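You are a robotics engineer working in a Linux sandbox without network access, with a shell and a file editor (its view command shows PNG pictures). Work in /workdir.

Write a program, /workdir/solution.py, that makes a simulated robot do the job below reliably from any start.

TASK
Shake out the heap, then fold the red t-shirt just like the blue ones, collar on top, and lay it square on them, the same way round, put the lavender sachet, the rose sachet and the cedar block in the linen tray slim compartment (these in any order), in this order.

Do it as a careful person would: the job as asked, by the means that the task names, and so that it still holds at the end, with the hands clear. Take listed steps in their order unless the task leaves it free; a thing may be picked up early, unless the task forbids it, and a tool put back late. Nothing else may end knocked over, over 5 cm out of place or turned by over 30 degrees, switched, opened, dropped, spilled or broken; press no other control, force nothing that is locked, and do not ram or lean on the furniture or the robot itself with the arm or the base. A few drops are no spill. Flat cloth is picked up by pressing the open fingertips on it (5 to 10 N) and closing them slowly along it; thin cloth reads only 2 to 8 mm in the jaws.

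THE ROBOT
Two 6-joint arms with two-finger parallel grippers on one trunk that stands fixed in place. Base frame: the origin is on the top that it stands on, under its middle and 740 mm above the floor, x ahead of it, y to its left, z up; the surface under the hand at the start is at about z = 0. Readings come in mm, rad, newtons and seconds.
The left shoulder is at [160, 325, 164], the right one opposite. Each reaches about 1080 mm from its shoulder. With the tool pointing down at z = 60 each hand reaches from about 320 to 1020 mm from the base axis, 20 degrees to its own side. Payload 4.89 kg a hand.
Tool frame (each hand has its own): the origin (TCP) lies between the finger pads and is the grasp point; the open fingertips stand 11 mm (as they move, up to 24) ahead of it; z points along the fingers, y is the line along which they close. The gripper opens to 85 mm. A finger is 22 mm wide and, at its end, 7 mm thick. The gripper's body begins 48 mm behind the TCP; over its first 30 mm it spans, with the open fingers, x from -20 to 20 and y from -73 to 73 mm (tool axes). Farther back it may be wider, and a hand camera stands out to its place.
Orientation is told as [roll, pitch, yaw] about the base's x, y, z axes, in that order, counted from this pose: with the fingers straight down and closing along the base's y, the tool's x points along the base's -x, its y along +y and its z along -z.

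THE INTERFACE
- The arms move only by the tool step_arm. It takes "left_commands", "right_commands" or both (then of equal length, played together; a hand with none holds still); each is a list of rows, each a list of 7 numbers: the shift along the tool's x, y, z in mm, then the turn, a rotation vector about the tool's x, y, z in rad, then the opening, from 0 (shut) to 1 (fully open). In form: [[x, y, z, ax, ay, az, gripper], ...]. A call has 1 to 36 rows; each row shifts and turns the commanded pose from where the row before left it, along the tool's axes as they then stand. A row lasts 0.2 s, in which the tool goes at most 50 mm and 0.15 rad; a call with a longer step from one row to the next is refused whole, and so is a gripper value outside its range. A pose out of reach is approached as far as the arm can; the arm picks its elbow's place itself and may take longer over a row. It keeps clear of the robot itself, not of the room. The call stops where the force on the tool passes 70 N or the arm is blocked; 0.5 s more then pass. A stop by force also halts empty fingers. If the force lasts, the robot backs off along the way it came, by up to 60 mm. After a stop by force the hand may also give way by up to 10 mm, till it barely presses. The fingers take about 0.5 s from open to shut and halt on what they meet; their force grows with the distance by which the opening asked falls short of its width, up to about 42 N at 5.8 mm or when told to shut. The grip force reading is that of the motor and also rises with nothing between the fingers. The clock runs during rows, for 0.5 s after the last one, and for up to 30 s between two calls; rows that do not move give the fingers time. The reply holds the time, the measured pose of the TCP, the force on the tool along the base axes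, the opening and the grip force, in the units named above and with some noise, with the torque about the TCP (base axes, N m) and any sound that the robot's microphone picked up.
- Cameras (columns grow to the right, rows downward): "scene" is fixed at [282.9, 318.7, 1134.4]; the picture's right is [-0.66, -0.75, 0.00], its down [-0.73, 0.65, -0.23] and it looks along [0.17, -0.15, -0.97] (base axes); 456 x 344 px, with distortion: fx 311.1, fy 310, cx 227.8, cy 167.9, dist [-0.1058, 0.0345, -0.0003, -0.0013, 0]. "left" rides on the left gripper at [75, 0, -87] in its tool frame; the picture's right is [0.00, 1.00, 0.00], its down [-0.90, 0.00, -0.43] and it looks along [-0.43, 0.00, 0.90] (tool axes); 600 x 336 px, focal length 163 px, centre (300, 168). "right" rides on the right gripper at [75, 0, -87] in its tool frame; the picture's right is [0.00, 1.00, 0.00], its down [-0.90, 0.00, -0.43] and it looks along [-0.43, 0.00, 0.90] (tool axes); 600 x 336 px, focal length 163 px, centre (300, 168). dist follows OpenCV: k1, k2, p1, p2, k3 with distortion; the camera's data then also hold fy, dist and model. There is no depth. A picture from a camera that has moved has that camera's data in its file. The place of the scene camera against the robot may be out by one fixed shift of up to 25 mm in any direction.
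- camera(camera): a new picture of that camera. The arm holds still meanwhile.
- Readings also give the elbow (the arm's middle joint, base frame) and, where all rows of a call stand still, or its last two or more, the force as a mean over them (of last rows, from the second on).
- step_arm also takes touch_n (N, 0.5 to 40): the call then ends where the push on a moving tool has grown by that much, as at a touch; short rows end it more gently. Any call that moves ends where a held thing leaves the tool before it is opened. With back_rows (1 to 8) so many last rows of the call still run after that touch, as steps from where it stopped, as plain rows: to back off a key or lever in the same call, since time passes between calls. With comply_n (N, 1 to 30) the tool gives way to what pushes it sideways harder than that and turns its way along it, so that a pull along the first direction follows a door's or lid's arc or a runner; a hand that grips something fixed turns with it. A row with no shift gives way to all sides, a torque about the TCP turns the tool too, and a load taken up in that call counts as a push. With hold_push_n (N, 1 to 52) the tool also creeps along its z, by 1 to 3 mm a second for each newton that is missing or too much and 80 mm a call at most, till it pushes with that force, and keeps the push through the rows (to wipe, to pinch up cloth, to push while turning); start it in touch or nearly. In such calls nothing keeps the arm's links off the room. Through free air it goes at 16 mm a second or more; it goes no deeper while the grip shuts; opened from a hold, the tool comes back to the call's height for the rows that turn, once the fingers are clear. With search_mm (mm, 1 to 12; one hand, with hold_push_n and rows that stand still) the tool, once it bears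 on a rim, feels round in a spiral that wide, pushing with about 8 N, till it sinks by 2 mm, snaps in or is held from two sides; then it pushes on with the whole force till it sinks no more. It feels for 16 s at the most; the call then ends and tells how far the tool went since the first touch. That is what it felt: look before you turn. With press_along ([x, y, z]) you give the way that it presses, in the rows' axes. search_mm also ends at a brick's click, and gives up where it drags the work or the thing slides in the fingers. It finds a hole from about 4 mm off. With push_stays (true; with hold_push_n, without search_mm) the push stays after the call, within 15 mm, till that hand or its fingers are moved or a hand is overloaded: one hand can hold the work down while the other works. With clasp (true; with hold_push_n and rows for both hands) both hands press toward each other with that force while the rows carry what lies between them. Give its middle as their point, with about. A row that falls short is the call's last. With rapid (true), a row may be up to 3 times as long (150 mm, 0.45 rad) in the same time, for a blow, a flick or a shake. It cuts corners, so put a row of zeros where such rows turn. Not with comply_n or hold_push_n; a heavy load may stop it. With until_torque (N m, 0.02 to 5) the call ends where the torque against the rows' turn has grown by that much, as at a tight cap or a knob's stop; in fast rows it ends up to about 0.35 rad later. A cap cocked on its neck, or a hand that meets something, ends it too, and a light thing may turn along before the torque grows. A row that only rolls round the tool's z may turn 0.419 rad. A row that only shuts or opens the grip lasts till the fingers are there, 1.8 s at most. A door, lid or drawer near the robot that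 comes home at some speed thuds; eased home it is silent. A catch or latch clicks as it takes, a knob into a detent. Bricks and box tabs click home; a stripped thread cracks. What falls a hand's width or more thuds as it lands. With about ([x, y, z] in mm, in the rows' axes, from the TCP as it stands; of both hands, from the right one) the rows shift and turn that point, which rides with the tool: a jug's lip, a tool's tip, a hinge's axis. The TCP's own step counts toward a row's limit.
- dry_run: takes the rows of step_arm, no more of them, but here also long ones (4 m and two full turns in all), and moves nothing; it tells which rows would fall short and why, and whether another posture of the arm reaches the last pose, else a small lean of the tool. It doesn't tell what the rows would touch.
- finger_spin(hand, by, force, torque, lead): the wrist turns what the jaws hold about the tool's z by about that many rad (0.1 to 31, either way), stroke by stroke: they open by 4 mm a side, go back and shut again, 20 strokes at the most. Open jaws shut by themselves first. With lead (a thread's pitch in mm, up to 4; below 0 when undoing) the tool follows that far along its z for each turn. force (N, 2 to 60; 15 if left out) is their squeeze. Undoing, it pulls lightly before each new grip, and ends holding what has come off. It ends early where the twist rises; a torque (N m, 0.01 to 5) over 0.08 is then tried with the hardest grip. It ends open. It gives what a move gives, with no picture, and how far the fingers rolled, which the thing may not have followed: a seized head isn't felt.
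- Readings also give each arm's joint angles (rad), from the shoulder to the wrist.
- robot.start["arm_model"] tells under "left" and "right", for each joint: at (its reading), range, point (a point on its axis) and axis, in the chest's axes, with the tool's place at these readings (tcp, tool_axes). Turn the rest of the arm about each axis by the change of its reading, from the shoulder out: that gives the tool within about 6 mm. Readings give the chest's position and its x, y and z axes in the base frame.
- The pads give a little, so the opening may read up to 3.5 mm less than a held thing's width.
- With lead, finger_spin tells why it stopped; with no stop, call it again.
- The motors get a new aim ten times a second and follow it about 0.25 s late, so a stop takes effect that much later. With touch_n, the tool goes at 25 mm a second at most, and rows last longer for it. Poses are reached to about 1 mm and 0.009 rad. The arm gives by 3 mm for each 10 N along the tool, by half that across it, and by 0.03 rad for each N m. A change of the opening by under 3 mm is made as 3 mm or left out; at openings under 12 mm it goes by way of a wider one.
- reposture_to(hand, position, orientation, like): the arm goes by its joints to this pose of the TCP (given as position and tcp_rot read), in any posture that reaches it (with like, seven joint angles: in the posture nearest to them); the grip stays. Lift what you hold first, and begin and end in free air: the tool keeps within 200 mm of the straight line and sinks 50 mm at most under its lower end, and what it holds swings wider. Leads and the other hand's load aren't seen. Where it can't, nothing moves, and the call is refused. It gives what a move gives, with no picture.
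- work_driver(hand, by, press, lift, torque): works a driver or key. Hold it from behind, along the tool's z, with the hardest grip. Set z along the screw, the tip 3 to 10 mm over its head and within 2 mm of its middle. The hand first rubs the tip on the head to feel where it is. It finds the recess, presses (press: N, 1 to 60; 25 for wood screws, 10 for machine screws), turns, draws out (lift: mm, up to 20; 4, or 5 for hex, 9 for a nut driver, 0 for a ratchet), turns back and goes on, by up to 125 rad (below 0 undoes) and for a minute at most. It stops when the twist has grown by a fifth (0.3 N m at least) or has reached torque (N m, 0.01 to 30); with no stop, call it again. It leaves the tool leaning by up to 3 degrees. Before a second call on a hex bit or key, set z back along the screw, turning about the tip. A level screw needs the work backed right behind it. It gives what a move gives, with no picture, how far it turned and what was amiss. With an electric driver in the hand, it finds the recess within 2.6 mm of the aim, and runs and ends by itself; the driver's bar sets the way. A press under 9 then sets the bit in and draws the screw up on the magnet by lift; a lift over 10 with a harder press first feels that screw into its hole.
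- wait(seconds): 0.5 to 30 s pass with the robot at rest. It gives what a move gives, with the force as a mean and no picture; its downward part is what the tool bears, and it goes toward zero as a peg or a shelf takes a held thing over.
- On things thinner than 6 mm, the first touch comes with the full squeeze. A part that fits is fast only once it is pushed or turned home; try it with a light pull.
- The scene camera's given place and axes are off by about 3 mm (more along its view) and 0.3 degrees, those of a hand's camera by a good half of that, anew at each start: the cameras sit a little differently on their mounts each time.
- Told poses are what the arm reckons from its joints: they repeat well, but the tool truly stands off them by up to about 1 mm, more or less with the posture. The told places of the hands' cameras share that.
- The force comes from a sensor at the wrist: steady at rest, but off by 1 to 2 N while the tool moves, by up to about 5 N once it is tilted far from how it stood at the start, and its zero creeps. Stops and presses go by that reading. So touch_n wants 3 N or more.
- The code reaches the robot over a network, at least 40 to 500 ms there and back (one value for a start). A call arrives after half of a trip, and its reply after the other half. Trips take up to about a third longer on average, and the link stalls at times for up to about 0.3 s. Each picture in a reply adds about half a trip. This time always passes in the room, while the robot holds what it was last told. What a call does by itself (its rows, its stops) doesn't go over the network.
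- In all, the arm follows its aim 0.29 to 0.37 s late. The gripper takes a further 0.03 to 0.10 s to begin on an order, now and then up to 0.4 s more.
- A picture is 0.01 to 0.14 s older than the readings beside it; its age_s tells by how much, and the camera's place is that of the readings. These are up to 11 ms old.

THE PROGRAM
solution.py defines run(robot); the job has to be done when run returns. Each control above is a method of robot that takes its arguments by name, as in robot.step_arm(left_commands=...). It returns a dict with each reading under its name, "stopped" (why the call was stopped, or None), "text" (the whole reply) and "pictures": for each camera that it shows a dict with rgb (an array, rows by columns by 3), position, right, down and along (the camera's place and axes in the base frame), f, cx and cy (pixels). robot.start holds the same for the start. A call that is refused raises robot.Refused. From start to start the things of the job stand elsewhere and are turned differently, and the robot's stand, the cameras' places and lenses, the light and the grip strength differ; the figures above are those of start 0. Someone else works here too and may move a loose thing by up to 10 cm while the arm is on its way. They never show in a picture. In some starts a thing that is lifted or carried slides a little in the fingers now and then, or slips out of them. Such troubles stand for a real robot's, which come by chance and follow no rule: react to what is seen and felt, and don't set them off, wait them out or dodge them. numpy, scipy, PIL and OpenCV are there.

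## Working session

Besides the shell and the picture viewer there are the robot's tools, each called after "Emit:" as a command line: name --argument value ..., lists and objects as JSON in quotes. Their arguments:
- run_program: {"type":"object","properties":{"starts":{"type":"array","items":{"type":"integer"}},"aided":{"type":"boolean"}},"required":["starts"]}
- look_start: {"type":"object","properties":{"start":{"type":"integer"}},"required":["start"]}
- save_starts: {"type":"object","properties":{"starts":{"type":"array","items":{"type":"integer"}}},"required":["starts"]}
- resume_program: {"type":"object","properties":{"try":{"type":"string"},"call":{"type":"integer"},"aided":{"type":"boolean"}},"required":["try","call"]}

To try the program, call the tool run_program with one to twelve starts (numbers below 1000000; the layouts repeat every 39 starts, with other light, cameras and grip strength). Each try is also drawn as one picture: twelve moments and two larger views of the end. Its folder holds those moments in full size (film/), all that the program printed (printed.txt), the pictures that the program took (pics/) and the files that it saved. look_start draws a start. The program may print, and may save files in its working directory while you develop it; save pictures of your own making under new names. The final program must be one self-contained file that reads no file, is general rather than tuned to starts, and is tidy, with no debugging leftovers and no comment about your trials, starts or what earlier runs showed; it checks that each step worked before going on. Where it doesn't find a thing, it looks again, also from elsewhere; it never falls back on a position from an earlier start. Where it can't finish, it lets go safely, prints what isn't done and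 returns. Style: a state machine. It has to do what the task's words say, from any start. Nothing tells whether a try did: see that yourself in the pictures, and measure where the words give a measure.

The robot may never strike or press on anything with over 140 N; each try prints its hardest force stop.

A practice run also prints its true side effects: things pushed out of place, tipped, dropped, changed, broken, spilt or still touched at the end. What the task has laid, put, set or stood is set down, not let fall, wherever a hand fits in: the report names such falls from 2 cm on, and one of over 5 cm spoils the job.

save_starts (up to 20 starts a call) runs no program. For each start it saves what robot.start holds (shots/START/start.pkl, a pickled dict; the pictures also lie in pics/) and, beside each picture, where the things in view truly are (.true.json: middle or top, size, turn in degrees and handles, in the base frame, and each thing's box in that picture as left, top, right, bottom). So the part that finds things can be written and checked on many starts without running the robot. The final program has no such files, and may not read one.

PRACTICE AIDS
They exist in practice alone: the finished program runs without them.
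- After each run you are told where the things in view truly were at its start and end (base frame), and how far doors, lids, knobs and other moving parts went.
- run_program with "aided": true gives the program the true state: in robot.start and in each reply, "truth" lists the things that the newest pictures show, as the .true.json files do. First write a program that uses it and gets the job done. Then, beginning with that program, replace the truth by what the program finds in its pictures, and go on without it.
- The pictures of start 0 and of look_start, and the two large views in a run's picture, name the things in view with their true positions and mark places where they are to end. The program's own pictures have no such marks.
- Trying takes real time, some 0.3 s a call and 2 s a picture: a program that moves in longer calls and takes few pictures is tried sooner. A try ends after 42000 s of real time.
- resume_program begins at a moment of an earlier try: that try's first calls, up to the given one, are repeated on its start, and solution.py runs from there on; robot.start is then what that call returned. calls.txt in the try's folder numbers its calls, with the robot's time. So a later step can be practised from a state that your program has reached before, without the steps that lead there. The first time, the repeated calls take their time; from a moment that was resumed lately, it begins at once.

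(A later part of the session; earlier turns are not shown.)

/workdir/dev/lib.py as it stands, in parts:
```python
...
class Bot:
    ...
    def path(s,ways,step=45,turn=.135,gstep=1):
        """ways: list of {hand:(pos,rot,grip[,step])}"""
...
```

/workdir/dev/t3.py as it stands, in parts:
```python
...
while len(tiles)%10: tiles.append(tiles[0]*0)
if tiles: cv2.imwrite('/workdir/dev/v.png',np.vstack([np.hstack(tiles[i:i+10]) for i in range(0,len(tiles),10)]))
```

Emit:
run_program --starts '[78,79,80,81,82,83,84,85,86,87,88,89]' --aided true

```text
start 78: the program ran to its end; ended at 236 s after 127 calls; force stops 0; side effects: none; picture: runs/011_start78/film.png
truly, at the start (base frame, mm): red t-shirt middle [312.0, -18.0, 32.0], its own corners (two of the hem, then the upper outer ends) [[386.0, 9.0, 1.0], [319.0, -19.0, 1.0], [236.0, 63.0, 1.0], [387.0, -76.0, 1.0]], the middle of its top edge [225.0, -20.0, 5.0], 21% lying open; lavender sachet middle [741.0, 318.0, 10.0], turned 99.0 degrees; linen tray slim compartment top [608.0, 394.0, 6.0], turned 105.0 degrees; rose sachet middle [759.0, 418.0, 10.0], turned 63.0 degrees; cedar block middle [755.0, 525.0, 10.0], turned 117.0 degrees; folded blue t-shirt middle [437.0, 342.0, 37.0], turned 106.0 degrees; linen tray middle [474.0, 358.0, 11.0], turned 105.0 degrees; folded blue t-shirt middle [435.0, 346.0, 16.0], turned 104.0 degrees
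truly, at the end (base frame, mm): red t-shirt middle [459.0, 350.0, 61.0], its own corners (two of the hem, then the upper outer ends) [[400.0, 272.0, 58.0], [389.0, 356.0, 58.0], [394.0, 399.0, 69.0], [433.0, 281.0, 58.0]], the middle of its top edge [345.0, 320.0, 49.0], 29% lying open; lavender sachet middle [627.0, 324.0, 16.0], turned 106.0 degrees; linen tray slim compartment top [608.0, 394.0, 6.0], turned 105.0 degrees; rose sachet middle [589.0, 461.0, 16.0], turned 106.0 degrees; cedar block middle [608.0, 392.0, 16.0], turned 106.0 degrees; linen tray middle [474.0, 358.0, 11.0], turned 105.0 degrees; folded blue t-shirt middle [435.0, 346.0, 16.0], turned 104.0 degrees
Not done: the red shirt does not lie square on the pile.

start 79: the program ran to its end; ended at 227 s after 126 calls; force stops 0; side effects: none; picture: runs/011_start79/film.png
truly, at the start (base frame, mm): red t-shirt middle [334.0, -100.0, 32.0], its own corners (two of the hem, then the upper outer ends) [[405.0, -65.0, 1.0], [341.0, -100.0, 1.0], [250.0, -28.0, 1.0], [414.0, -150.0, 1.0]], the middle of its top edge [248.0, -111.0, 5.0], 21% lying open; lavender sachet middle [786.0, 246.0, 10.0], turned -98.0 degrees; linen tray slim compartment top [666.0, 309.0, 6.0], turned 88.0 degrees; rose sachet middle [767.0, 324.0, 10.0], turned 76.0 degrees; cedar block middle [762.0, 428.0, 10.0], turned 171.0 degrees; folded blue t-shirt middle [487.0, 310.0, 37.0], turned 89.0 degrees; linen tray middle [527.0, 314.0, 11.0], turned 88.0 degrees; folded blue t-shirt middle [489.0, 320.0, 16.0], turned 87.0 degrees
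truly, at the end (base frame, mm): red t-shirt middle [512.0, 321.0, 62.0], its own corners (two of the hem, then the upper outer ends) [[447.0, 226.0, 53.0], [436.0, 382.0, 59.0], [492.0, 406.0, 66.0], [443.0, 236.0, 56.0]], the middle of its top edge [384.0, 365.0, 49.0], 28% lying open; lavender sachet middle [664.0, 236.0, 16.0], turned -92.0 degrees; linen tray slim compartment top [666.0, 309.0, 6.0], turned 88.0 degrees; rose sachet middle [667.0, 378.0, 16.0], turned 88.0 degrees; cedar block middle [666.0, 307.0, 16.0], turned 88.0 degrees; folded blue t-shirt middle [487.0, 310.0, 37.0], turned 89.0 degrees; linen tray middle [527.0, 314.0, 11.0], turned 88.0 degrees; folded blue t-shirt middle [489.0, 320.0, 16.0], turned 87.0 degrees
Setback (put the sachets and the block in the slim compartment): the rose sachet is not where it was.

start 80: the program ran to its end; ended at 239 s after 127 calls; force stops 0; side effects: none; picture: runs/011_start80/film.png
truly, at the start (base frame, mm): red t-shirt middle [390.0, 36.0, 32.0], its own corners (two of the hem, then the upper outer ends) [[466.0, 58.0, 1.0], [397.0, 34.0, 1.0], [320.0, 122.0, 1.0], [461.0, -27.0, 1.0]], the middle of its top edge [303.0, 40.0, 5.0], 21% lying open; lavender sachet middle [803.0, 284.0, 10.0], turned 63.0 degrees; linen tray slim compartment top [665.0, 359.0, 6.0], turned 98.0 degrees; rose sachet middle [807.0, 367.0, 10.0], turned 91.0 degrees; cedar block middle [814.0, 449.0, 10.0], turned -103.0 degrees; folded blue t-shirt middle [490.0, 329.0, 37.0], turned 99.0 degrees; folded blue t-shirt middle [488.0, 332.0, 16.0], turned 97.0 degrees; linen tray middle [528.0, 340.0, 11.0], turned 98.0 degrees
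truly, at the end (base frame, mm): red t-shirt middle [516.0, 335.0, 60.0], its own corners (two of the hem, then the upper outer ends) [[451.0, 266.0, 54.0], [424.0, 387.0, 61.0], [453.0, 421.0, 63.0], [497.0, 234.0, 60.0]], the middle of its top edge [397.0, 313.0, 49.0], 30% lying open; lavender sachet middle [675.0, 289.0, 16.0], turned 98.0 degrees; linen tray slim compartment top [666.0, 359.0, 6.0], turned 98.0 degrees; rose sachet middle [655.0, 429.0, 16.0], turned 98.0 degrees; cedar block middle [662.0, 358.0, 16.0], turned -82.0 degrees; folded blue t-shirt middle [491.0, 329.0, 37.0], turned 99.0 degrees; linen tray middle [528.0, 340.0, 11.0], turned 98.0 degrees; folded blue t-shirt middle [488.0, 332.0, 16.0], turned 97.0 degrees
Not done: the red shirt does not lie square on the pile.

start 81: the program ran to its end; ended at 269 s after 129 calls; force stops 0; side effects: none; picture: runs/011_start81/film.png
truly, at the start (base frame, mm): red t-shirt middle [282.0, 271.0, 32.0], its own corners (two of the hem, then the upper outer ends) [[353.0, 308.0, 1.0], [290.0, 271.0, 1.0], [197.0, 341.0, 1.0], [364.0, 223.0, 1.0]], the middle of its top edge [196.0, 258.0, 5.0], 21% lying open; lavender sachet middle [730.0, 452.0, 10.0], turned 128.0 degrees; linen tray slim compartment top [601.0, 543.0, 6.0], turned 85.0 degrees; rose sachet middle [720.0, 593.0, 10.0], turned -55.0 degrees; cedar block middle [759.0, 713.0, 10.0], turned -169.0 degrees; folded blue t-shirt middle [423.0, 554.0, 37.0], turned 86.0 degrees; folded blue t-shirt middle [425.0, 566.0, 16.0], turned 83.0 degrees; linen tray middle [463.0, 555.0, 11.0], turned 85.0 degrees
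truly, at the end (base frame, mm): red t-shirt middle [442.0, 553.0, 60.0], its own corners (two of the hem, then the upper outer ends) [[352.0, 488.0, 55.0], [356.0, 607.0, 51.0], [410.0, 623.0, 62.0], [387.0, 454.0, 60.0]], the middle of its top edge [327.0, 577.0, 49.0], 30% lying open; lavender sachet middle [596.0, 472.0, 16.0], turned 85.0 degrees; linen tray slim compartment top [601.0, 543.0, 6.0], turned 85.0 degrees; rose sachet middle [610.0, 614.0, 16.0], turned -95.0 degrees; cedar block middle [600.0, 543.0, 16.0], turned -95.0 degrees; linen tray middle [463.0, 555.0, 11.0], turned 85.0 degrees; folded blue t-shirt middle [417.0, 556.0, 37.0], turned 86.0 degrees
Not done: the red shirt does not lie square on the pile.

start 82: the program ran to its end; ended at 292 s after 132 calls; force stops 0; side effects: none; picture: runs/011_start82/film.png
truly, at the start (base frame, mm): red t-shirt middle [299.0, 57.0, 32.0], its own corners (two of the hem, then the upper outer ends) [[378.0, 64.0, 1.0], [306.0, 53.0, 1.0], [246.0, 153.0, 1.0], [357.0, -18.0, 1.0]], the middle of its top edge [215.0, 76.0, 5.0], 21% lying open; lavender sachet middle [831.0, 307.0, 10.0], turned 129.0 degrees; linen tray slim compartment top [717.0, 371.0, 6.0], turned 81.0 degrees; rose sachet middle [837.0, 422.0, 10.0], turned -66.0 degrees; cedar block middle [827.0, 505.0, 10.0], turned -8.0 degrees; folded blue t-shirt middle [540.0, 394.0, 37.0], turned 82.0 degrees; folded blue t-shirt middle [543.0, 409.0, 16.0], turned 79.0 degrees; linen tray middle [580.0, 393.0, 11.0], turned 81.0 degrees
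truly, at the end (base frame, mm): red t-shirt middle [551.0, 394.0, 61.0], its own corners (two of the hem, then the upper outer ends) [[454.0, 384.0, 65.0], [448.0, 450.0, 57.0], [528.0, 449.0, 64.0], [529.0, 337.0, 63.0]], the middle of its top edge [457.0, 418.0, 63.0], 26% lying open; lavender sachet middle [703.0, 298.0, 16.0], turned 81.0 degrees; linen tray slim compartment top [717.0, 371.0, 6.0], turned 81.0 degrees; rose sachet middle [727.0, 439.0, 16.0], turned -98.0 degrees; cedar block middle [722.0, 368.0, 16.0], turned 81.0 degrees; folded blue t-shirt middle [540.0, 394.0, 37.0], turned 82.0 degrees; linen tray middle [580.0, 393.0, 11.0], turned 81.0 degrees; folded blue t-shirt middle [543.0, 409.0, 16.0], turned 79.0 degrees
Setback (fold up the hem): the pinch did not catch the cloth.
Setback (put the sachets and the block in the slim compartment): the cedar block is not where it was.

start 83: the program ran to its end; ended at 60 s after 28 calls; force stops 1, the hardest at 86 N; side effects: none; picture: runs/011_start83/film.png
truly, at the start (base frame, mm): red t-shirt middle [409.0, 103.0, 32.0], its own corners (two of the hem, then the upper outer ends) [[488.0, 106.0, 1.0], [416.0, 99.0, 1.0], [361.0, 202.0, 1.0], [463.0, 25.0, 1.0]], the middle of its top edge [325.0, 126.0, 5.0], 20% lying open; lavender sachet middle [821.0, 373.0, 10.0], turned 3.0 degrees; linen tray slim compartment top [692.0, 394.0, 6.0], turned 90.0 degrees; rose sachet middle [837.0, 286.0, 10.0], turned 145.0 degrees; cedar block middle [839.0, 506.0, 10.0], turned 69.0 degrees; folded blue t-shirt middle [514.0, 388.0, 37.0], turned 92.0 degrees; folded blue t-shirt middle [515.0, 396.0, 16.0], turned 89.0 degrees; linen tray middle [553.0, 393.0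, 11.0], turned 90.0 degrees
truly, at the end (base frame, mm): red t-shirt middle [299.0, 53.0, 29.0], its own corners (two of the hem, then the upper outer ends) [[318.0, 58.0, 1.0], [243.0, 56.0, 1.0], [311.0, 63.0, 58.0], [286.0, 77.0, 1.0]], the middle of its top edge [302.0, 34.0, 25.0], 15% lying open; lavender sachet middle [821.0, 373.0, 10.0], turned 3.0 degrees; linen tray slim compartment top [692.0, 394.0, 6.0], turned 90.0 degrees; rose sachet middle [837.0, 286.0, 10.0], turned 145.0 degrees; cedar block middle [839.0, 506.0, 10.0], turned 69.0 degrees; folded blue t-shirt middle [514.0, 388.0, 37.0], turned 92.0 degrees; folded blue t-shirt middle [515.0, 396.0, 16.0], turned 89.0 degrees; linen tray middle [553.0, 393.0, 11.0], turned 90.0 degrees
Setback (shake out the heap): the shirt slipped out of the fingers.
Setback (shake out the heap): the hands did not get above the shirt.
Not done: shake out the heap.
Not done: spread the shirt face down.
Not done: fold in the right side.
Not done: fold in the left side.
Not done: fold up the hem.
Not done: lay the shirt on the pile.
Not done: square the shirt with the pile.
Not done: put the sachets and the block in the slim compartment.

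start 84: the program ran to its end; ended at 262 s after 121 calls; force stops 0; side effects: none; picture: runs/011_start84/film.png
truly, at the start (base frame, mm): red t-shirt middle [415.0, -9.0, 32.0], its own corners (two of the hem, then the upper outer ends) [[493.0, 3.0, 1.0], [422.0, -11.0, 1.0], [357.0, 85.0, 1.0], [477.0, -80.0, 1.0]], the middle of its top edge [329.0, 6.0, 5.0], 20% lying open; lavender sachet middle [871.0, 287.0, 10.0], turned 71.0 degrees; linen tray slim compartment top [774.0, 307.0, 6.0], turned 86.0 degrees; rose sachet middle [873.0, 402.0, 10.0], turned -8.0 degrees; cedar block middle [793.0, 531.0, 10.0], turned -10.0 degrees; folded blue t-shirt middle [596.0, 313.0, 37.0], turned 88.0 degrees; folded blue t-shirt middle [597.0, 324.0, 16.0], turned 85.0 degrees; linen tray middle [635.0, 315.0, 11.0], turned 86.0 degrees
truly, at the end (base frame, mm): red t-shirt middle [632.0, 316.0, 60.0], its own corners (two of the hem, then the upper outer ends) [[571.0, 247.0, 50.0], [573.0, 379.0, 57.0], [611.0, 387.0, 69.0], [566.0, 230.0, 64.0]], the middle of its top edge [500.0, 357.0, 49.0], 30% lying open; lavender sachet middle [770.0, 234.0, 16.0], turned 86.0 degrees; linen tray slim compartment top [774.0, 307.0, 6.0], turned 86.0 degrees; rose sachet middle [779.0, 376.0, 16.0], turned -94.0 degrees; cedar block middle [774.0, 305.0, 16.0], turned -93.0 degrees; folded blue t-shirt middle [596.0, 313.0, 37.0], turned 88.0 degrees; linen tray middle [635.0, 315.0, 11.0], turned 86.0 degrees; folded blue t-shirt middle [597.0, 324.0, 16.0], turned 85.0 degrees
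Setback (square the shirt with the pile): the hands did not get above the shirt.
Not done: the red shirt does not lie square on the pile.

start 85: the program ran to its end; ended at 78 s after 38 calls; force stops 0; side effects: none; picture: runs/011_start85/film.png
truly, at the start (base frame, mm): red t-shirt middle [276.0, -98.0, 32.0], its own corners (two of the hem, then the upper outer ends) [[354.0, -87.0, 1.0], [283.0, -101.0, 1.0], [219.0, -3.0, 1.0], [336.0, -170.0, 1.0]], the middle of its top edge [190.0, -81.0, 5.0], 21% lying open; lavender sachet middle [763.0, 298.0, 10.0], turned -166.0 degrees; linen tray slim compartment top [582.0, 219.0, 6.0], turned 94.0 degrees; rose sachet middle [680.0, 239.0, 10.0], turned 94.0 degrees; cedar block middle [676.0, 328.0, 10.0], turned 60.0 degrees; folded blue t-shirt middle [404.0, 202.0, 37.0], turned 95.0 degrees; folded blue t-shirt middle [402.0, 207.0, 16.0], turned 93.0 degrees; linen tray middle [443.0, 209.0, 11.0], turned 94.0 degrees
truly, at the end (base frame, mm): red t-shirt middle [722.0, -198.0, 14.0], its own corners (two of the hem, then the upper outer ends) [[634.0, -140.0, 2.0], [662.0, -53.0, 2.0], [743.0, -32.0, 5.0], [777.0, -398.0, 5.0]], the middle of its top edge [667.0, -234.0, 7.0], 40% lying open; lavender sachet middle [763.0, 298.0, 10.0], turned -166.0 degrees; linen tray slim compartment top [582.0, 219.0, 6.0], turned 94.0 degrees; rose sachet middle [680.0, 239.0, 10.0], turned 94.0 degrees; cedar block middle [676.0, 328.0, 10.0], turned 60.0 degrees
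Setback (spread the shirt face down): the hem does not lie open.
Setback (spread the shirt face down): the hem does not lie open.
Not done: shake out the heap.
Not done: spread the shirt face down.
Not done: fold in the right side.
Not done: fold in the left side.
Not done: fold up the hem.
Not done: lay the shirt on the pile.
Not done: square the shirt with the pile.
Not done: put the sachets and the block in the slim compartment.

start 86: the program ran to its end; ended at 241 s after 136 calls; force stops 0; side effects: none; picture: runs/011_start86/film.png
truly, at the start (base frame, mm): red t-shirt middle [331.0, -79.0, 32.0], its own corners (two of the hem, then the upper outer ends) [[411.0, -79.0, 1.0], [338.0, -83.0, 1.0], [288.0, 23.0, 1.0], [382.0, -159.0, 1.0]], the middle of its top edge [249.0, -51.0, 5.0], 21% lying open; lavender sachet middle [709.0, 188.0, 10.0], turned 112.0 degrees; linen tray slim compartment top [561.0, 221.0, 6.0], turned 72.0 degrees; rose sachet middle [691.0, 332.0, 10.0], turned 7.0 degrees; cedar block middle [713.0, 427.0, 10.0], turned 114.0 degrees; folded blue t-shirt middle [390.0, 273.0, 37.0], turned 73.0 degrees; folded blue t-shirt middle [395.0, 279.0, 16.0], turned 70.0 degrees; linen tray middle [429.0, 265.0, 11.0], turned 72.0 degrees
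truly, at the end (base frame, mm): red t-shirt middle [416.0, 260.0, 62.0], its own corners (two of the hem, then the upper outer ends) [[314.0, 241.0, 52.0], [361.0, 330.0, 57.0], [404.0, 315.0, 66.0], [358.0, 214.0, 69.0]], the middle of its top edge [308.0, 283.0, 49.0], 26% lying open; lavender sachet middle [537.0, 151.0, 16.0], turned 72.0 degrees; linen tray slim compartment top [558.0, 221.0, 6.0], turned 72.0 degrees; rose sachet middle [581.0, 285.0, 16.0], turned 71.0 degrees; cedar block middle [556.0, 219.0, 16.0], turned 72.0 degrees; folded blue t-shirt middle [387.0, 272.0, 37.0], turned 73.0 degrees; linen tray middle [426.0, 264.0, 11.0], turned 72.0 degrees; folded blue t-shirt middle [392.0, 279.0, 16.0], turned 70.0 degrees
Setback (put the sachets and the block in the slim compartment): a finger came down on something.
Setback (put the sachets and the block in the slim compartment): a finger came down on something.

start 87: the program ran to its end; ended at 202 s after 116 calls; force stops 0; side effects: none; picture: runs/011_start87/film.png
truly, at the start (base frame, mm): red t-shirt middle [346.0, -69.0, 32.0], its own corners (two of the hem, then the upper outer ends) [[423.0, -49.0, 1.0], [353.0, -71.0, 1.0], [278.0, 19.0, 1.0], [415.0, -134.0, 1.0]], the middle of its top edge [259.0, -63.0, 5.0], 21% lying open; lavender sachet middle [740.0, 182.0, 10.0], turned -107.0 degrees; linen tray slim compartment top [650.0, 327.0, 6.0], turned 90.0 degrees; rose sachet middle [736.0, 291.0, 10.0], turned 179.0 degrees; cedar block middle [749.0, 454.0, 10.0], turned -93.0 degrees; folded blue t-shirt middle [472.0, 321.0, 37.0], turned 92.0 degrees; folded blue t-shirt middle [473.0, 330.0, 16.0], turned 89.0 degrees; linen tray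 middle [511.0, 327.0, 11.0], turned 90.0 degrees
truly, at the end (base frame, mm): red t-shirt middle [489.0, 327.0, 61.0], its own corners (two of the hem, then the upper outer ends) [[388.0, 310.0, 58.0], [379.0, 365.0, 62.0], [518.0, 411.0, 61.0], [506.0, 267.0, 57.0]], the middle of its top edge [387.0, 324.0, 60.0], 27% lying open; lavender sachet middle [652.0, 255.0, 16.0], turned -89.0 degrees; linen tray slim compartment top [650.0, 327.0, 6.0], turned 90.0 degrees; rose sachet middle [649.0, 395.0, 16.0], turned -179.0 degrees; cedar block middle [649.0, 326.0, 16.0], turned -89.0 degrees; folded blue t-shirt middle [472.0, 321.0, 37.0], turned 92.0 degrees; linen tray middle [511.0, 327.0, 11.0], turned 90.0 degrees; folded blue t-shirt middle [473.0, 330.0, 16.0], turned 89.0 degrees

start 88: the program ran to its end; ended at 257 s after 125 calls; force stops 0; side effects: none; picture: runs/011_start88/film.png
truly, at the start (base frame, mm): red t-shirt middle [263.0, -124.0, 32.0], its own corners (two of the hem, then the upper outer ends) [[342.0, -132.0, 1.0], [269.0, -128.0, 1.0], [229.0, -18.0, 1.0], [305.0, -208.0, 1.0]], the middle of its top edge [183.0, -88.0, 5.0], 21% lying open; lavender sachet middle [739.0, 169.0, 10.0], turned -98.0 degrees; linen tray slim compartment top [578.0, 234.0, 6.0], turned 89.0 degrees; rose sachet middle [753.0, 317.0, 10.0], turned -71.0 degrees; cedar block middle [667.0, 353.0, 10.0], turned 166.0 degrees; linen tray middle [439.0, 237.0, 11.0], turned 89.0 degrees; folded blue t-shirt middle [400.0, 232.0, 37.0], turned 90.0 degrees; folded blue t-shirt middle [401.0, 242.0, 16.0], turned 87.0 degrees
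truly, at the end (base frame, mm): red t-shirt middle [424.0, 234.0, 62.0], its own corners (two of the hem, then the upper outer ends) [[355.0, 200.0, 55.0], [360.0, 287.0, 57.0], [405.0, 286.0, 58.0], [402.0, 169.0, 68.0]], the middle of its top edge [307.0, 244.0, 51.0], 28% lying open; lavender sachet middle [575.0, 160.0, 16.0], turned -91.0 degrees; linen tray slim compartment top [578.0, 234.0, 6.0], turned 89.0 degrees; rose sachet middle [579.0, 301.0, 16.0], turned -91.0 degrees; cedar block middle [573.0, 231.0, 16.0], turned 89.0 degrees; folded blue t-shirt middle [400.0, 232.0, 37.0], turned 90.0 degrees; linen tray middle [439.0, 237.0, 11.0], turned 89.0 degrees; folded blue t-shirt middle [401.0, 242.0, 16.0], turned 88.0 degrees

start 89: the program ran to its end; ended at 253 s after 129 calls; force stops 0; side effects: none; picture: runs/011_start89/film.png
truly, at the start (base frame, mm): red t-shirt middle [330.0, -42.0, 32.0], its own corners (two of the hem, then the upper outer ends) [[401.0, -5.0, 1.0], [338.0, -42.0, 1.0], [245.0, 28.0, 1.0], [412.0, -90.0, 1.0]], the middle of its top edge [244.0, -55.0, 5.0], 20% lying open; lavender sachet middle [753.0, 204.0, 10.0], turned 43.0 degrees; linen tray slim compartment top [609.0, 291.0, 6.0], turned 83.0 degrees; rose sachet middle [738.0, 306.0, 10.0], turned 134.0 degrees; cedar block middle [748.0, 458.0, 10.0], turned -89.0 degrees; folded blue t-shirt middle [431.0, 308.0, 37.0], turned 84.0 degrees; folded blue t-shirt middle [434.0, 322.0, 16.0], turned 82.0 degrees; linen tray middle [471.0, 308.0, 11.0], turned 83.0 degrees
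truly, at the end (base frame, mm): red t-shirt middle [456.0, 311.0, 61.0], its own corners (two of the hem, then the upper outer ends) [[371.0, 262.0, 56.0], [399.0, 363.0, 68.0], [423.0, 373.0, 61.0], [415.0, 254.0, 62.0]], the middle of its top edge [336.0, 330.0, 49.0], 28% lying open; lavender sachet middle [601.0, 223.0, 16.0], turned 83.0 degrees; linen tray slim compartment top [609.0, 291.0, 6.0], turned 83.0 degrees; rose sachet middle [618.0, 363.0, 16.0], turned 83.0 degrees; cedar block middle [609.0, 294.0, 16.0], turned -97.0 degrees; folded blue t-shirt middle [432.0, 308.0, 37.0], turned 84.0 degrees; linen tray middle [471.0, 308.0, 11.0], turned 83.0 degrees; folded blue t-shirt middle [434.0, 322.0, 16.0], turned 82.0 degrees
```

```bash
cd /workdir; ls runs/011_start78 | grep png; cat > dev/stages.py <<'EOF'
import sys,cv2,numpy as np,os,glob
# usage: stages.py run 'starts' tile_px [max columns] [skip names]
run=sys.argv[1]; sts=sys.argv[2].split(','); px=int(sys.argv[3]); nc=int(sys.argv[4]) if len(sys.argv)>4 else 8
only=sys.argv[5].split(',') if len(sys.argv)>5 else None
rows=[]
for s in sts:
    fs=sorted(glob.glob(f'/workdir/runs/{run}_start{s}/v*.png'),key=lambda f:int(os.path.basename(f)[1:].split('_')[0]))
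    if only: fs=[f for f in fs if any(o in os.path.basename(f) for o in only)]
    else: fs=fs[1:]
    row=[]
    for f in fs[:nc]:
        t=cv2.resize(cv2.imread(f),(px,px),interpolation=cv2.INTER_AREA); cv2.putText(t,f'{s} {os.path.basename(f)[1:-4]}',(3,12),0,.42,(255,255,255),1); row.append(t)
    if only: rows+=row
    else: rows+=row+[np.zeros((px,px,3),'u1')]*(nc-len(row))
n=1920//px if only else nc
rows+=[np.zeros((px,px,3),'u1')]*(-len(rows)%n)
cv2.imwrite('/workdir/dev/v.png',np.vstack([np.hstack(rows[i:i+n]) for i in range(0,len(rows),n)]))
EOF
python3 dev/stages.py 011 78,79,80,81,82,83 240 8; cp dev/v.png dev/v1.png; python3 dev/stages.py 011 84,85,86,87,88,89 240 8; for s in 78 79 80 81 82 83 84 85 86 87 88 89; do head -1 runs/011_start$s/log.txt; grep -E "^  t" runs/011_start$s/log.txt | tail -1 | cut -c1-20; done
```

```text
film.png
v04_shake_out.png
v08_spread.png
v12_fold_right.png
v16_fold_left.png
v20_fold_hem.png
v25_stack.png
v28_square_up.png
v31_square_up.png
{'heap': 'A', 'half': 'hem', 'st': 30, 'hs': 40, 'hc': 24}
  t236.3 R5115 n1  l
{'heap': 'A', 'half': 'hem', 'st': 0, 'hs': 0, 'hc': 24}
  t227.2 R4562 n1  l
{'heap': 'B', 'half': 'hem', 'st': 30, 'hs': 0, 'hc': 30}
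  t238.8 R5640 n1  l
{'heap': 'C', 'half': 'hem', 'st': 0, 'hs': 40, 'hc': 30}
  t268.5 R5370 n1  l
{'heap': 'A', 'half': 'collar', 'st': 30, 'hs': 40, 'hc': 24}
  t292.2 R5467 n1  l
{'heap': 'B', 'half': 'collar', 'st': 0, 'hs': 40, 'hc': 18}
  t60.0 R2525 n1  l[
{'heap': 'C', 'half': 'hem', 'st': 30, 'hs': 40, 'hc': 18}
  t261.5 R5529 n1  l
{'heap': 'A', 'half': 'hem', 'st': 0, 'hs': 40, 'hc': 30}
  t78.3 R1918 n1  l[
{'heap': 'B', 'half': 'hem', 'st': 45, 'hs': 40, 'hc': 24}
  t240.7 R4336 n1  l
{'heap': 'D', 'half': 'collar', 'st': 30, 'hs': 0, 'hc': 24}
  t201.6 R4168 n1  l
{'heap': 'D', 'half': 'hem', 'st': 0, 'hs': 40, 'hc': 24}
  t256.9 R5505 n1  l
{'heap': 'A', 'half': 'hem', 'st': 45, 'hs': 0, 'hc': 18}
  t252.6 R5500 n1  l
```

View /workdir/dev/v1.png

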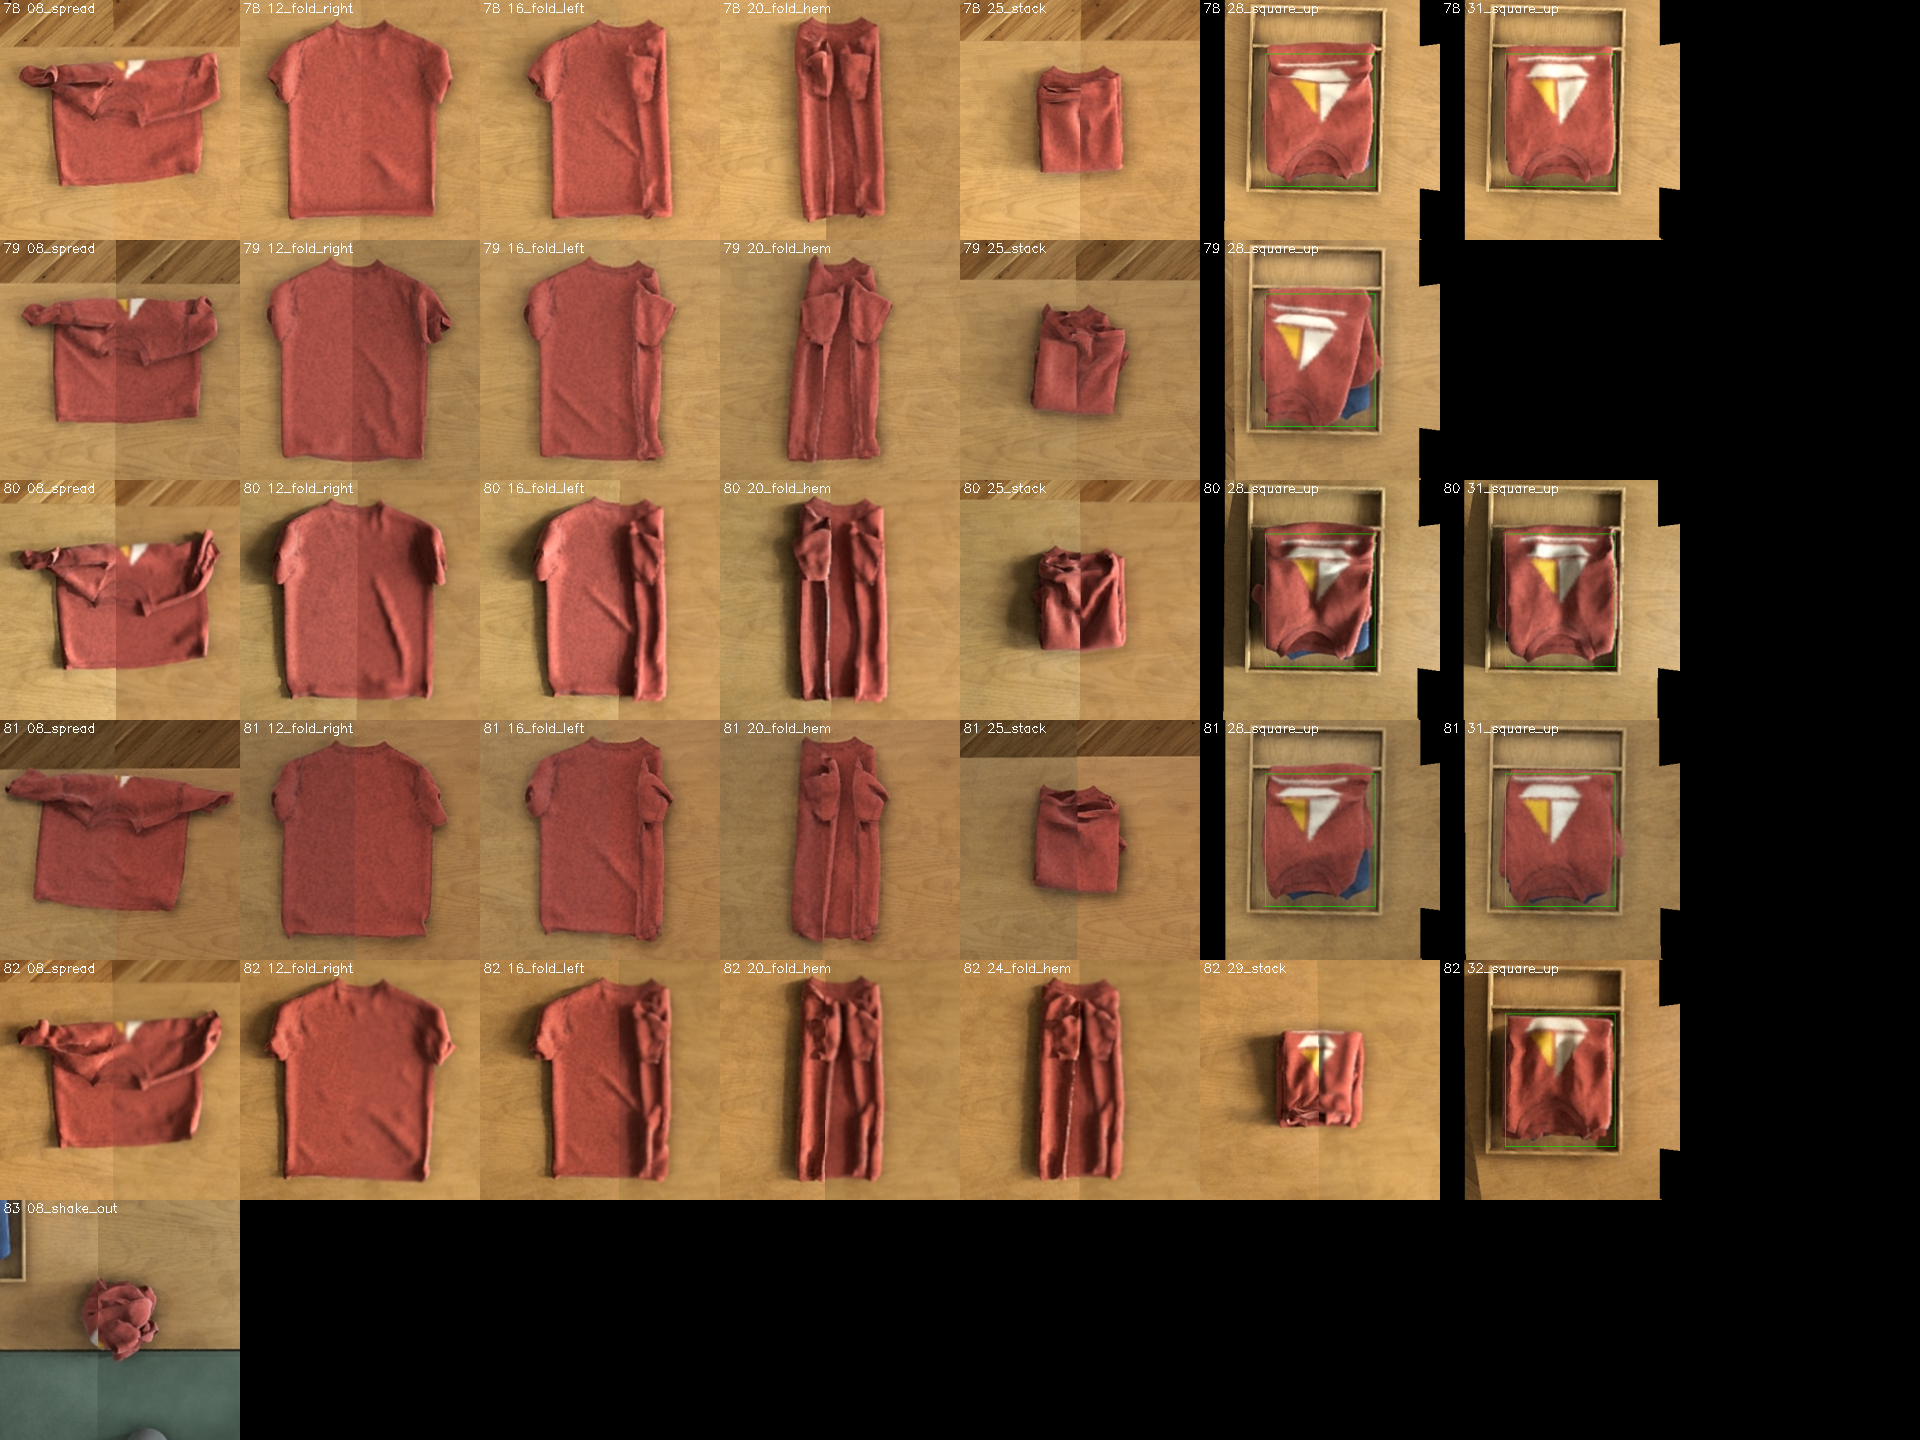

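View /workdir/dev/v.png

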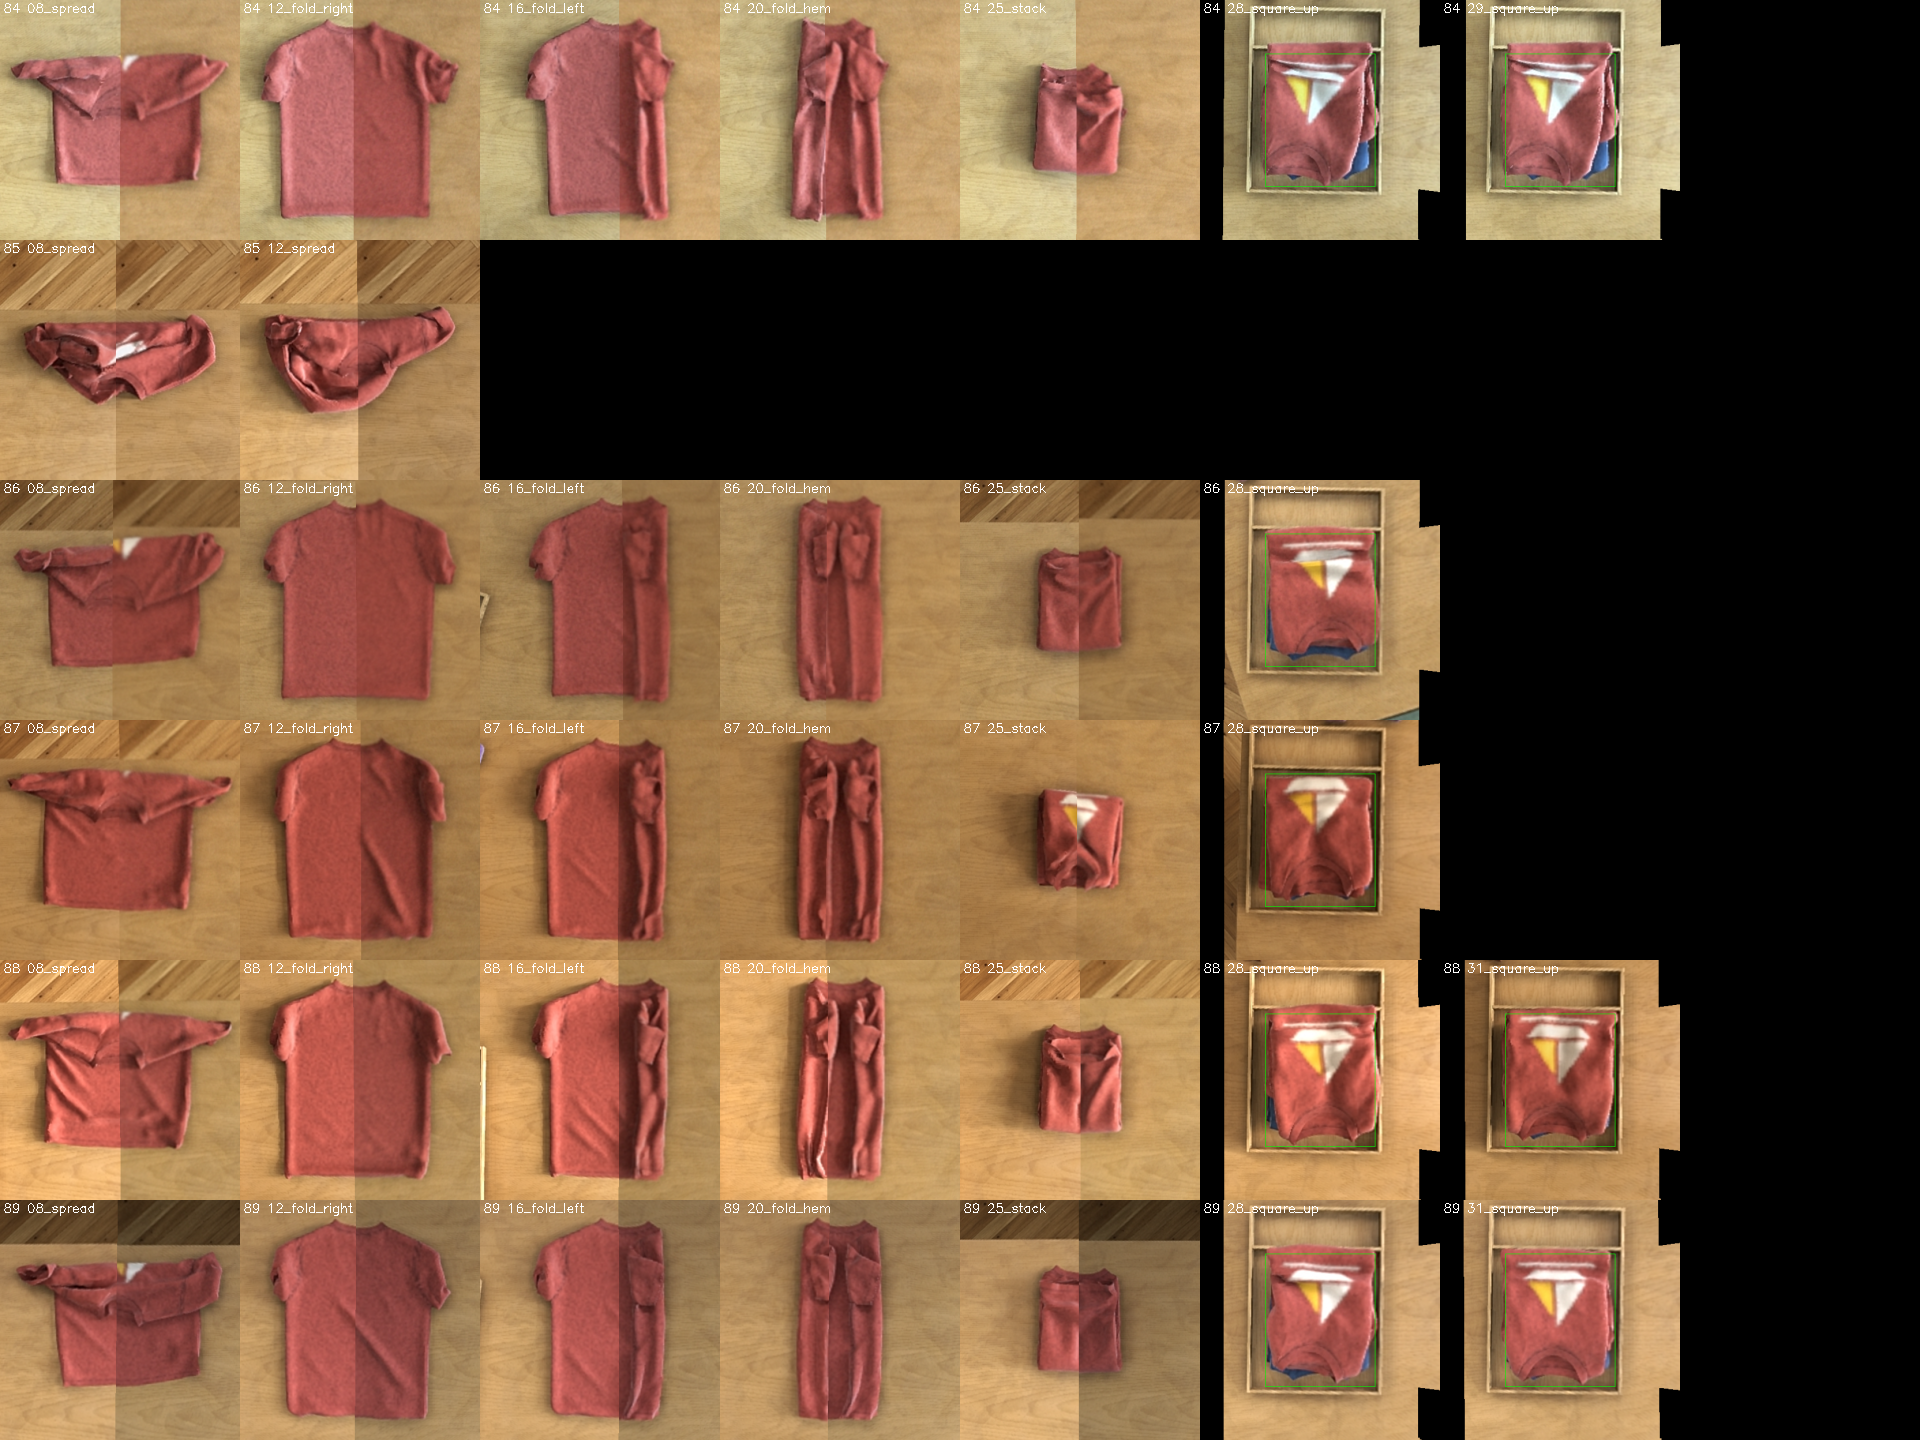

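```bash
cd /workdir && cut -c1-200 runs/011_start83/log.txt | sed -n 8,60p; echo; cut -c1-200 runs/011_start85/log.txt | sed -n 10,36p
```

```text
  t5.7 R17 n12  l[408,213,321] F[1,0,0] w85.2 g0.0 r[408,-7,320] F[0,0,0] w85.2 g0.1  
       oc[[488,106,1],[416,99,1],[361,202,1],[463,25,1]] n[325,126,5] 0.2 z111.0
   pic 3 left 
   pic 4 right 
  t10.3 R33 n16  l[371,194,100] F[0,0,1] w34.1 g0.1 r[464,28,100] F[0,0,0] w34.4 g0.1  
       oc[[488,106,1],[416,99,1],[361,202,1],[463,25,1]] n[325,126,5] 0.2 z111.0
   pic 5 left 
   differs 0.05 seen 1.00
   pic 6 right 
   differs 0.02 seen 1.00
  t12.2 R64 n3  l[371,194,9] F[0,0,0] w34.1 g0.1 r[465,26,9] F[0,0,1] w34.4 g0.1  
       oc[[488,106,1],[415,99,1],[362,201,1],[463,25,1]] n[325,126,5] 0.21 z97.0
  t19.9 R461 n7 hold_push_n l[372,194,3] F[0,-1,8] w4.3 g20.9 r[465,27,6] F[-1,2,7] w7.1 g4.5  
       oc[[489,106,1],[416,99,1],[366,192,1],[463,24,1]] n[325,126,5] 0.2 z93.0
  t23.5 R759 n13  l[362,-47,472] F[0,0,-1] w4.0 g20.7 r[360,-236,473] F[0,0,-1] w6.5 g2.4  
       oc[[372,-250,214],[355,-75,234],[356,-46,470],[358,-238,466]] n[310,-131,301] 0.18 z483.0
  t29.0 R1159 n5 touch_n l[362,64,475] F[-1,-1,-1] w4.0 g20.6 r[360,-345,475] F[0,0,1] w0.0 g15.1 NOTOK stopped in row 3 (right hand): the held thing left the tool; the commanded pose is now the measu
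       oc[[373,-59,16],[256,-78,201],[356,65,472],[334,24,19]] n[392,-28,260] 0.15 z485.0
  t30.8 R1242 n5 rapid l[320,57,476] F[0,1,-1] w4.0 g20.7 r[321,-337,476] F[0,0,0] w0.0 g15.0  
       oc[[319,98,4],[215,35,171],[315,58,473],[277,107,23]] n[335,31,241] 0.1 z486.0
!! setback the shirt slipped out of the fingers
  t33.4 R1409 n9  l[319,58,111] F[0,0,0] w4.0 g20.6  
       oc[[319,58,1],[243,56,1],[313,59,108],[287,78,1]] n[304,32,34] 0.14 z121.0
  t37.9 R1945 n3 touch_n l[321,56,28] F[0,0,3] w4.0 g21.0 NOTOK stopped in row 3 (left hand): the force on the tool changed by as much as was asked; the commanded pose now lies on the row's line
       oc[[319,57,1],[243,56,1],[315,57,25],[287,78,1]] n[301,34,15] 0.14 z90.0
  t39.3 R2082 n1  l[320,57,30] F[0,0,2] w38.1 g0.1 r[320,-337,477] F[0,0,0] w38.1 g0.1  
       oc[[319,58,1],[243,56,1],[317,64,28],[287,78,1]] n[300,35,15] 0.14 z93.0
  t40.7 R2169 n3  l[320,56,129] F[0,0,0] w38.1 g0.1 r[320,-337,477] F[0,0,0] w38.1 g0.0  
       oc[[319,58,1],[243,56,1],[313,68,59],[287,78,1]] n[302,35,26] 0.15 z102.0
== shake_out
  t43.9 R2208 n12  l[410,214,321] F[0,0,0] w85.2 g0.0 r[410,-5,321] F[-1,0,0] w84.9 g0.1  
       oc[[319,58,1],[243,56,1],[313,68,58],[287,78,1]] n[302,35,26] 0.15 z101.0
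   pic 7 left 
   pic 8 right 
  t48.6 R2225 n22  l[287,110,159] F[0,1,0] w45.6 g0.0 r[357,48,156] F[0,-1,0] w45.6 g0.0 NOTOK left hand out of reach, approached as far as the arm can: row 17 (row 17: joint 6 at its end (1 is at the
       oc[[319,58,1],[243,56,1],[313,68,58],[287,78,1]] n[302,35,26] 0.15 z101.0
!! setback the hands did not get above the shirt
  t50.5 R2230 n2  l[287,113,112] F[-1,0,0] w34.4 g0.0 r[355,44,108] F[0,0,0] w34.4 g0.0  stops so far: 1, the hardest at 86 N
       oc[[319,58,1],[243,56,1],[313,68,58],[287,78,1]] n[302,35,26] 0.15 z101.0
  t55.2 R2364 n3 touch_n l[287,110,23] F[0,1,2] w34.4 g0.2 r[357,49,21] F[0,0,3] w34.7 g0.3 NOTOK stops so far: 1, the hardest at 86 N stopped in row 3 (right hand): the force on the tool changed by a
       oc[[319,58,1],[243,56,1],[317,72,33],[287,78,1]] n[303,36,18] 0.15 z93.0
  t56.4 R2427 n1  l[287,111,24] F[0,2,2] w43.1 g0.0 r[357,49,22] F[1,0,3] w43.7 g0.1  stops so far: 1, the hardest at 86 N
       oc[[318,58,1],[243,56,1],[315,70,35],[286,77,1]] n[301,35,18] 0.15 z93.0
  t57.8 R2482 n3  l[287,110,130] F[0,0,-1] w43.7 g0.0 r[356,48,130] F[0,0,0] w43.7 g0.0  stops so far: 1, the hardest at 86 N
       oc[[318,58,1],[243,56,1],[311,63,58],[286,77,1]] n[302,34,25] 0.15 z94.0
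  t59.0 R2522 n1  l[287,110,132] F[0,0,-1] w52.7 g0.0 r[356,48,132] F[0,0,0] w52.7 g0.0  stops so far: 1, the hardest at 86 N
       oc[[318,58,1],[243,56,1],[311,63,58],[286,77,1]] n[302,34,25] 0.15 z94.0
  t60.0 R2525 n1  l[287,110,132] F[0,0,-1] w52.7 g0.1 r[356,48,132] F[0,0,0] w52.7 g0.1  stops so far: 1, the hardest at 86 N
       oc[[318,58,1],[243,56,1],[311,63,58],[286,77,1]] n[302,34,25] 0.15 z94.0
end

   pic 3 left 
   pic 4 right 
  t11.8 R35 n16  l[235,-16,100] F[0,0,0] w34.3 g0.0 r[334,-163,100] F[0,1,1] w34.0 g0.1  
       oc[[354,-87,1],[283,-101,1],[219,-3,1],[336,-170,1]] n[190,-81,5] 0.21 z111.0
   pic 5 left 
   differs 0.02 seen 1.00
   pic 6 right 
   differs 0.02 seen 1.00
  t14.3 R64 n3  l[236,-15,9] F[0,1,1] w34.3 g0.0 r[336,-164,10] F[0,1,2] w34.0 g0.0  
       oc[[354,-87,1],[282,-100,1],[221,-3,1],[336,-170,1]] n[190,-81,5] 0.21 z90.0
  t18.7 R305 n7 hold_push_n l[237,-15,4] F[1,-1,6] w3.1 g30.4 r[336,-164,4] F[0,1,7] w3.7 g22.6  
       oc[[355,-86,2],[278,-89,1],[226,-11,1],[340,-179,1]] n[189,-81,5] 0.22 z81.0
  t22.1 R448 n12  l[360,-132,473] F[-1,0,-1] w3.1 g31.1 r[360,-307,474] F[0,0,0] w3.7 g21.8  
       oc[[392,-167,283],[362,-120,353],[359,-123,464],[375,-326,412]] n[273,-200,329] 0.22 z486.0
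  t26.9 R616 n5 touch_n l[361,-45,473] F[0,-1,-1] w3.1 g30.6 r[360,-395,475] F[0,1,0] w3.7 g22.0 NOTOK stopped in row 3 (left hand): the force on the tool changed by as much as was asked; the commande
       oc[[406,-173,339],[371,-118,372],[360,-35,465],[377,-429,418]] n[350,-235,358] 0.26 z488.0
  t28.9 R689 n5 rapid l[320,-53,477] F[0,0,0] w3.1 g30.5 r[321,-387,476] F[0,2,0] w3.7 g22.4  
       oc[[319,-170,333],[323,-99,362],[319,-43,468],[327,-394,406]] n[296,-232,353] 0.23 z490.0
  t33.1 R827 n16  l[759,-52,8] F[-2,0,1] w3.1 g30.7 r[758,-387,8] F[0,1,1] w3.7 g22.3  
       oc[[682,-164,2],[685,-105,6],[754,-41,4],[719,-404,1]] n[640,-225,14] 0.37 z74.0
  t35.4 R887 n6  l[759,-51,88] F[0,1,-1] w38.1 g0.0 r[759,-387,88] F[0,0,0] w38.4 g0.0  
       oc[[681,-164,2],[684,-105,6],[754,-35,4],[722,-414,1]] n[640,-225,13] 0.38 z73.0
== spread
  t38.7 R896 n12  l[571,-111,340] F[0,0,-1] w85.3 g0.1 r[569,-331,340] F[0,0,0] w85.3 g0.1  
       oc[[681,-164,2],[684,-105,6],[754,-35,4],[722,-414,1]] n[640,-225,13] 0.38 z73.0
   pic 7 left 
   pic 8 right 
```

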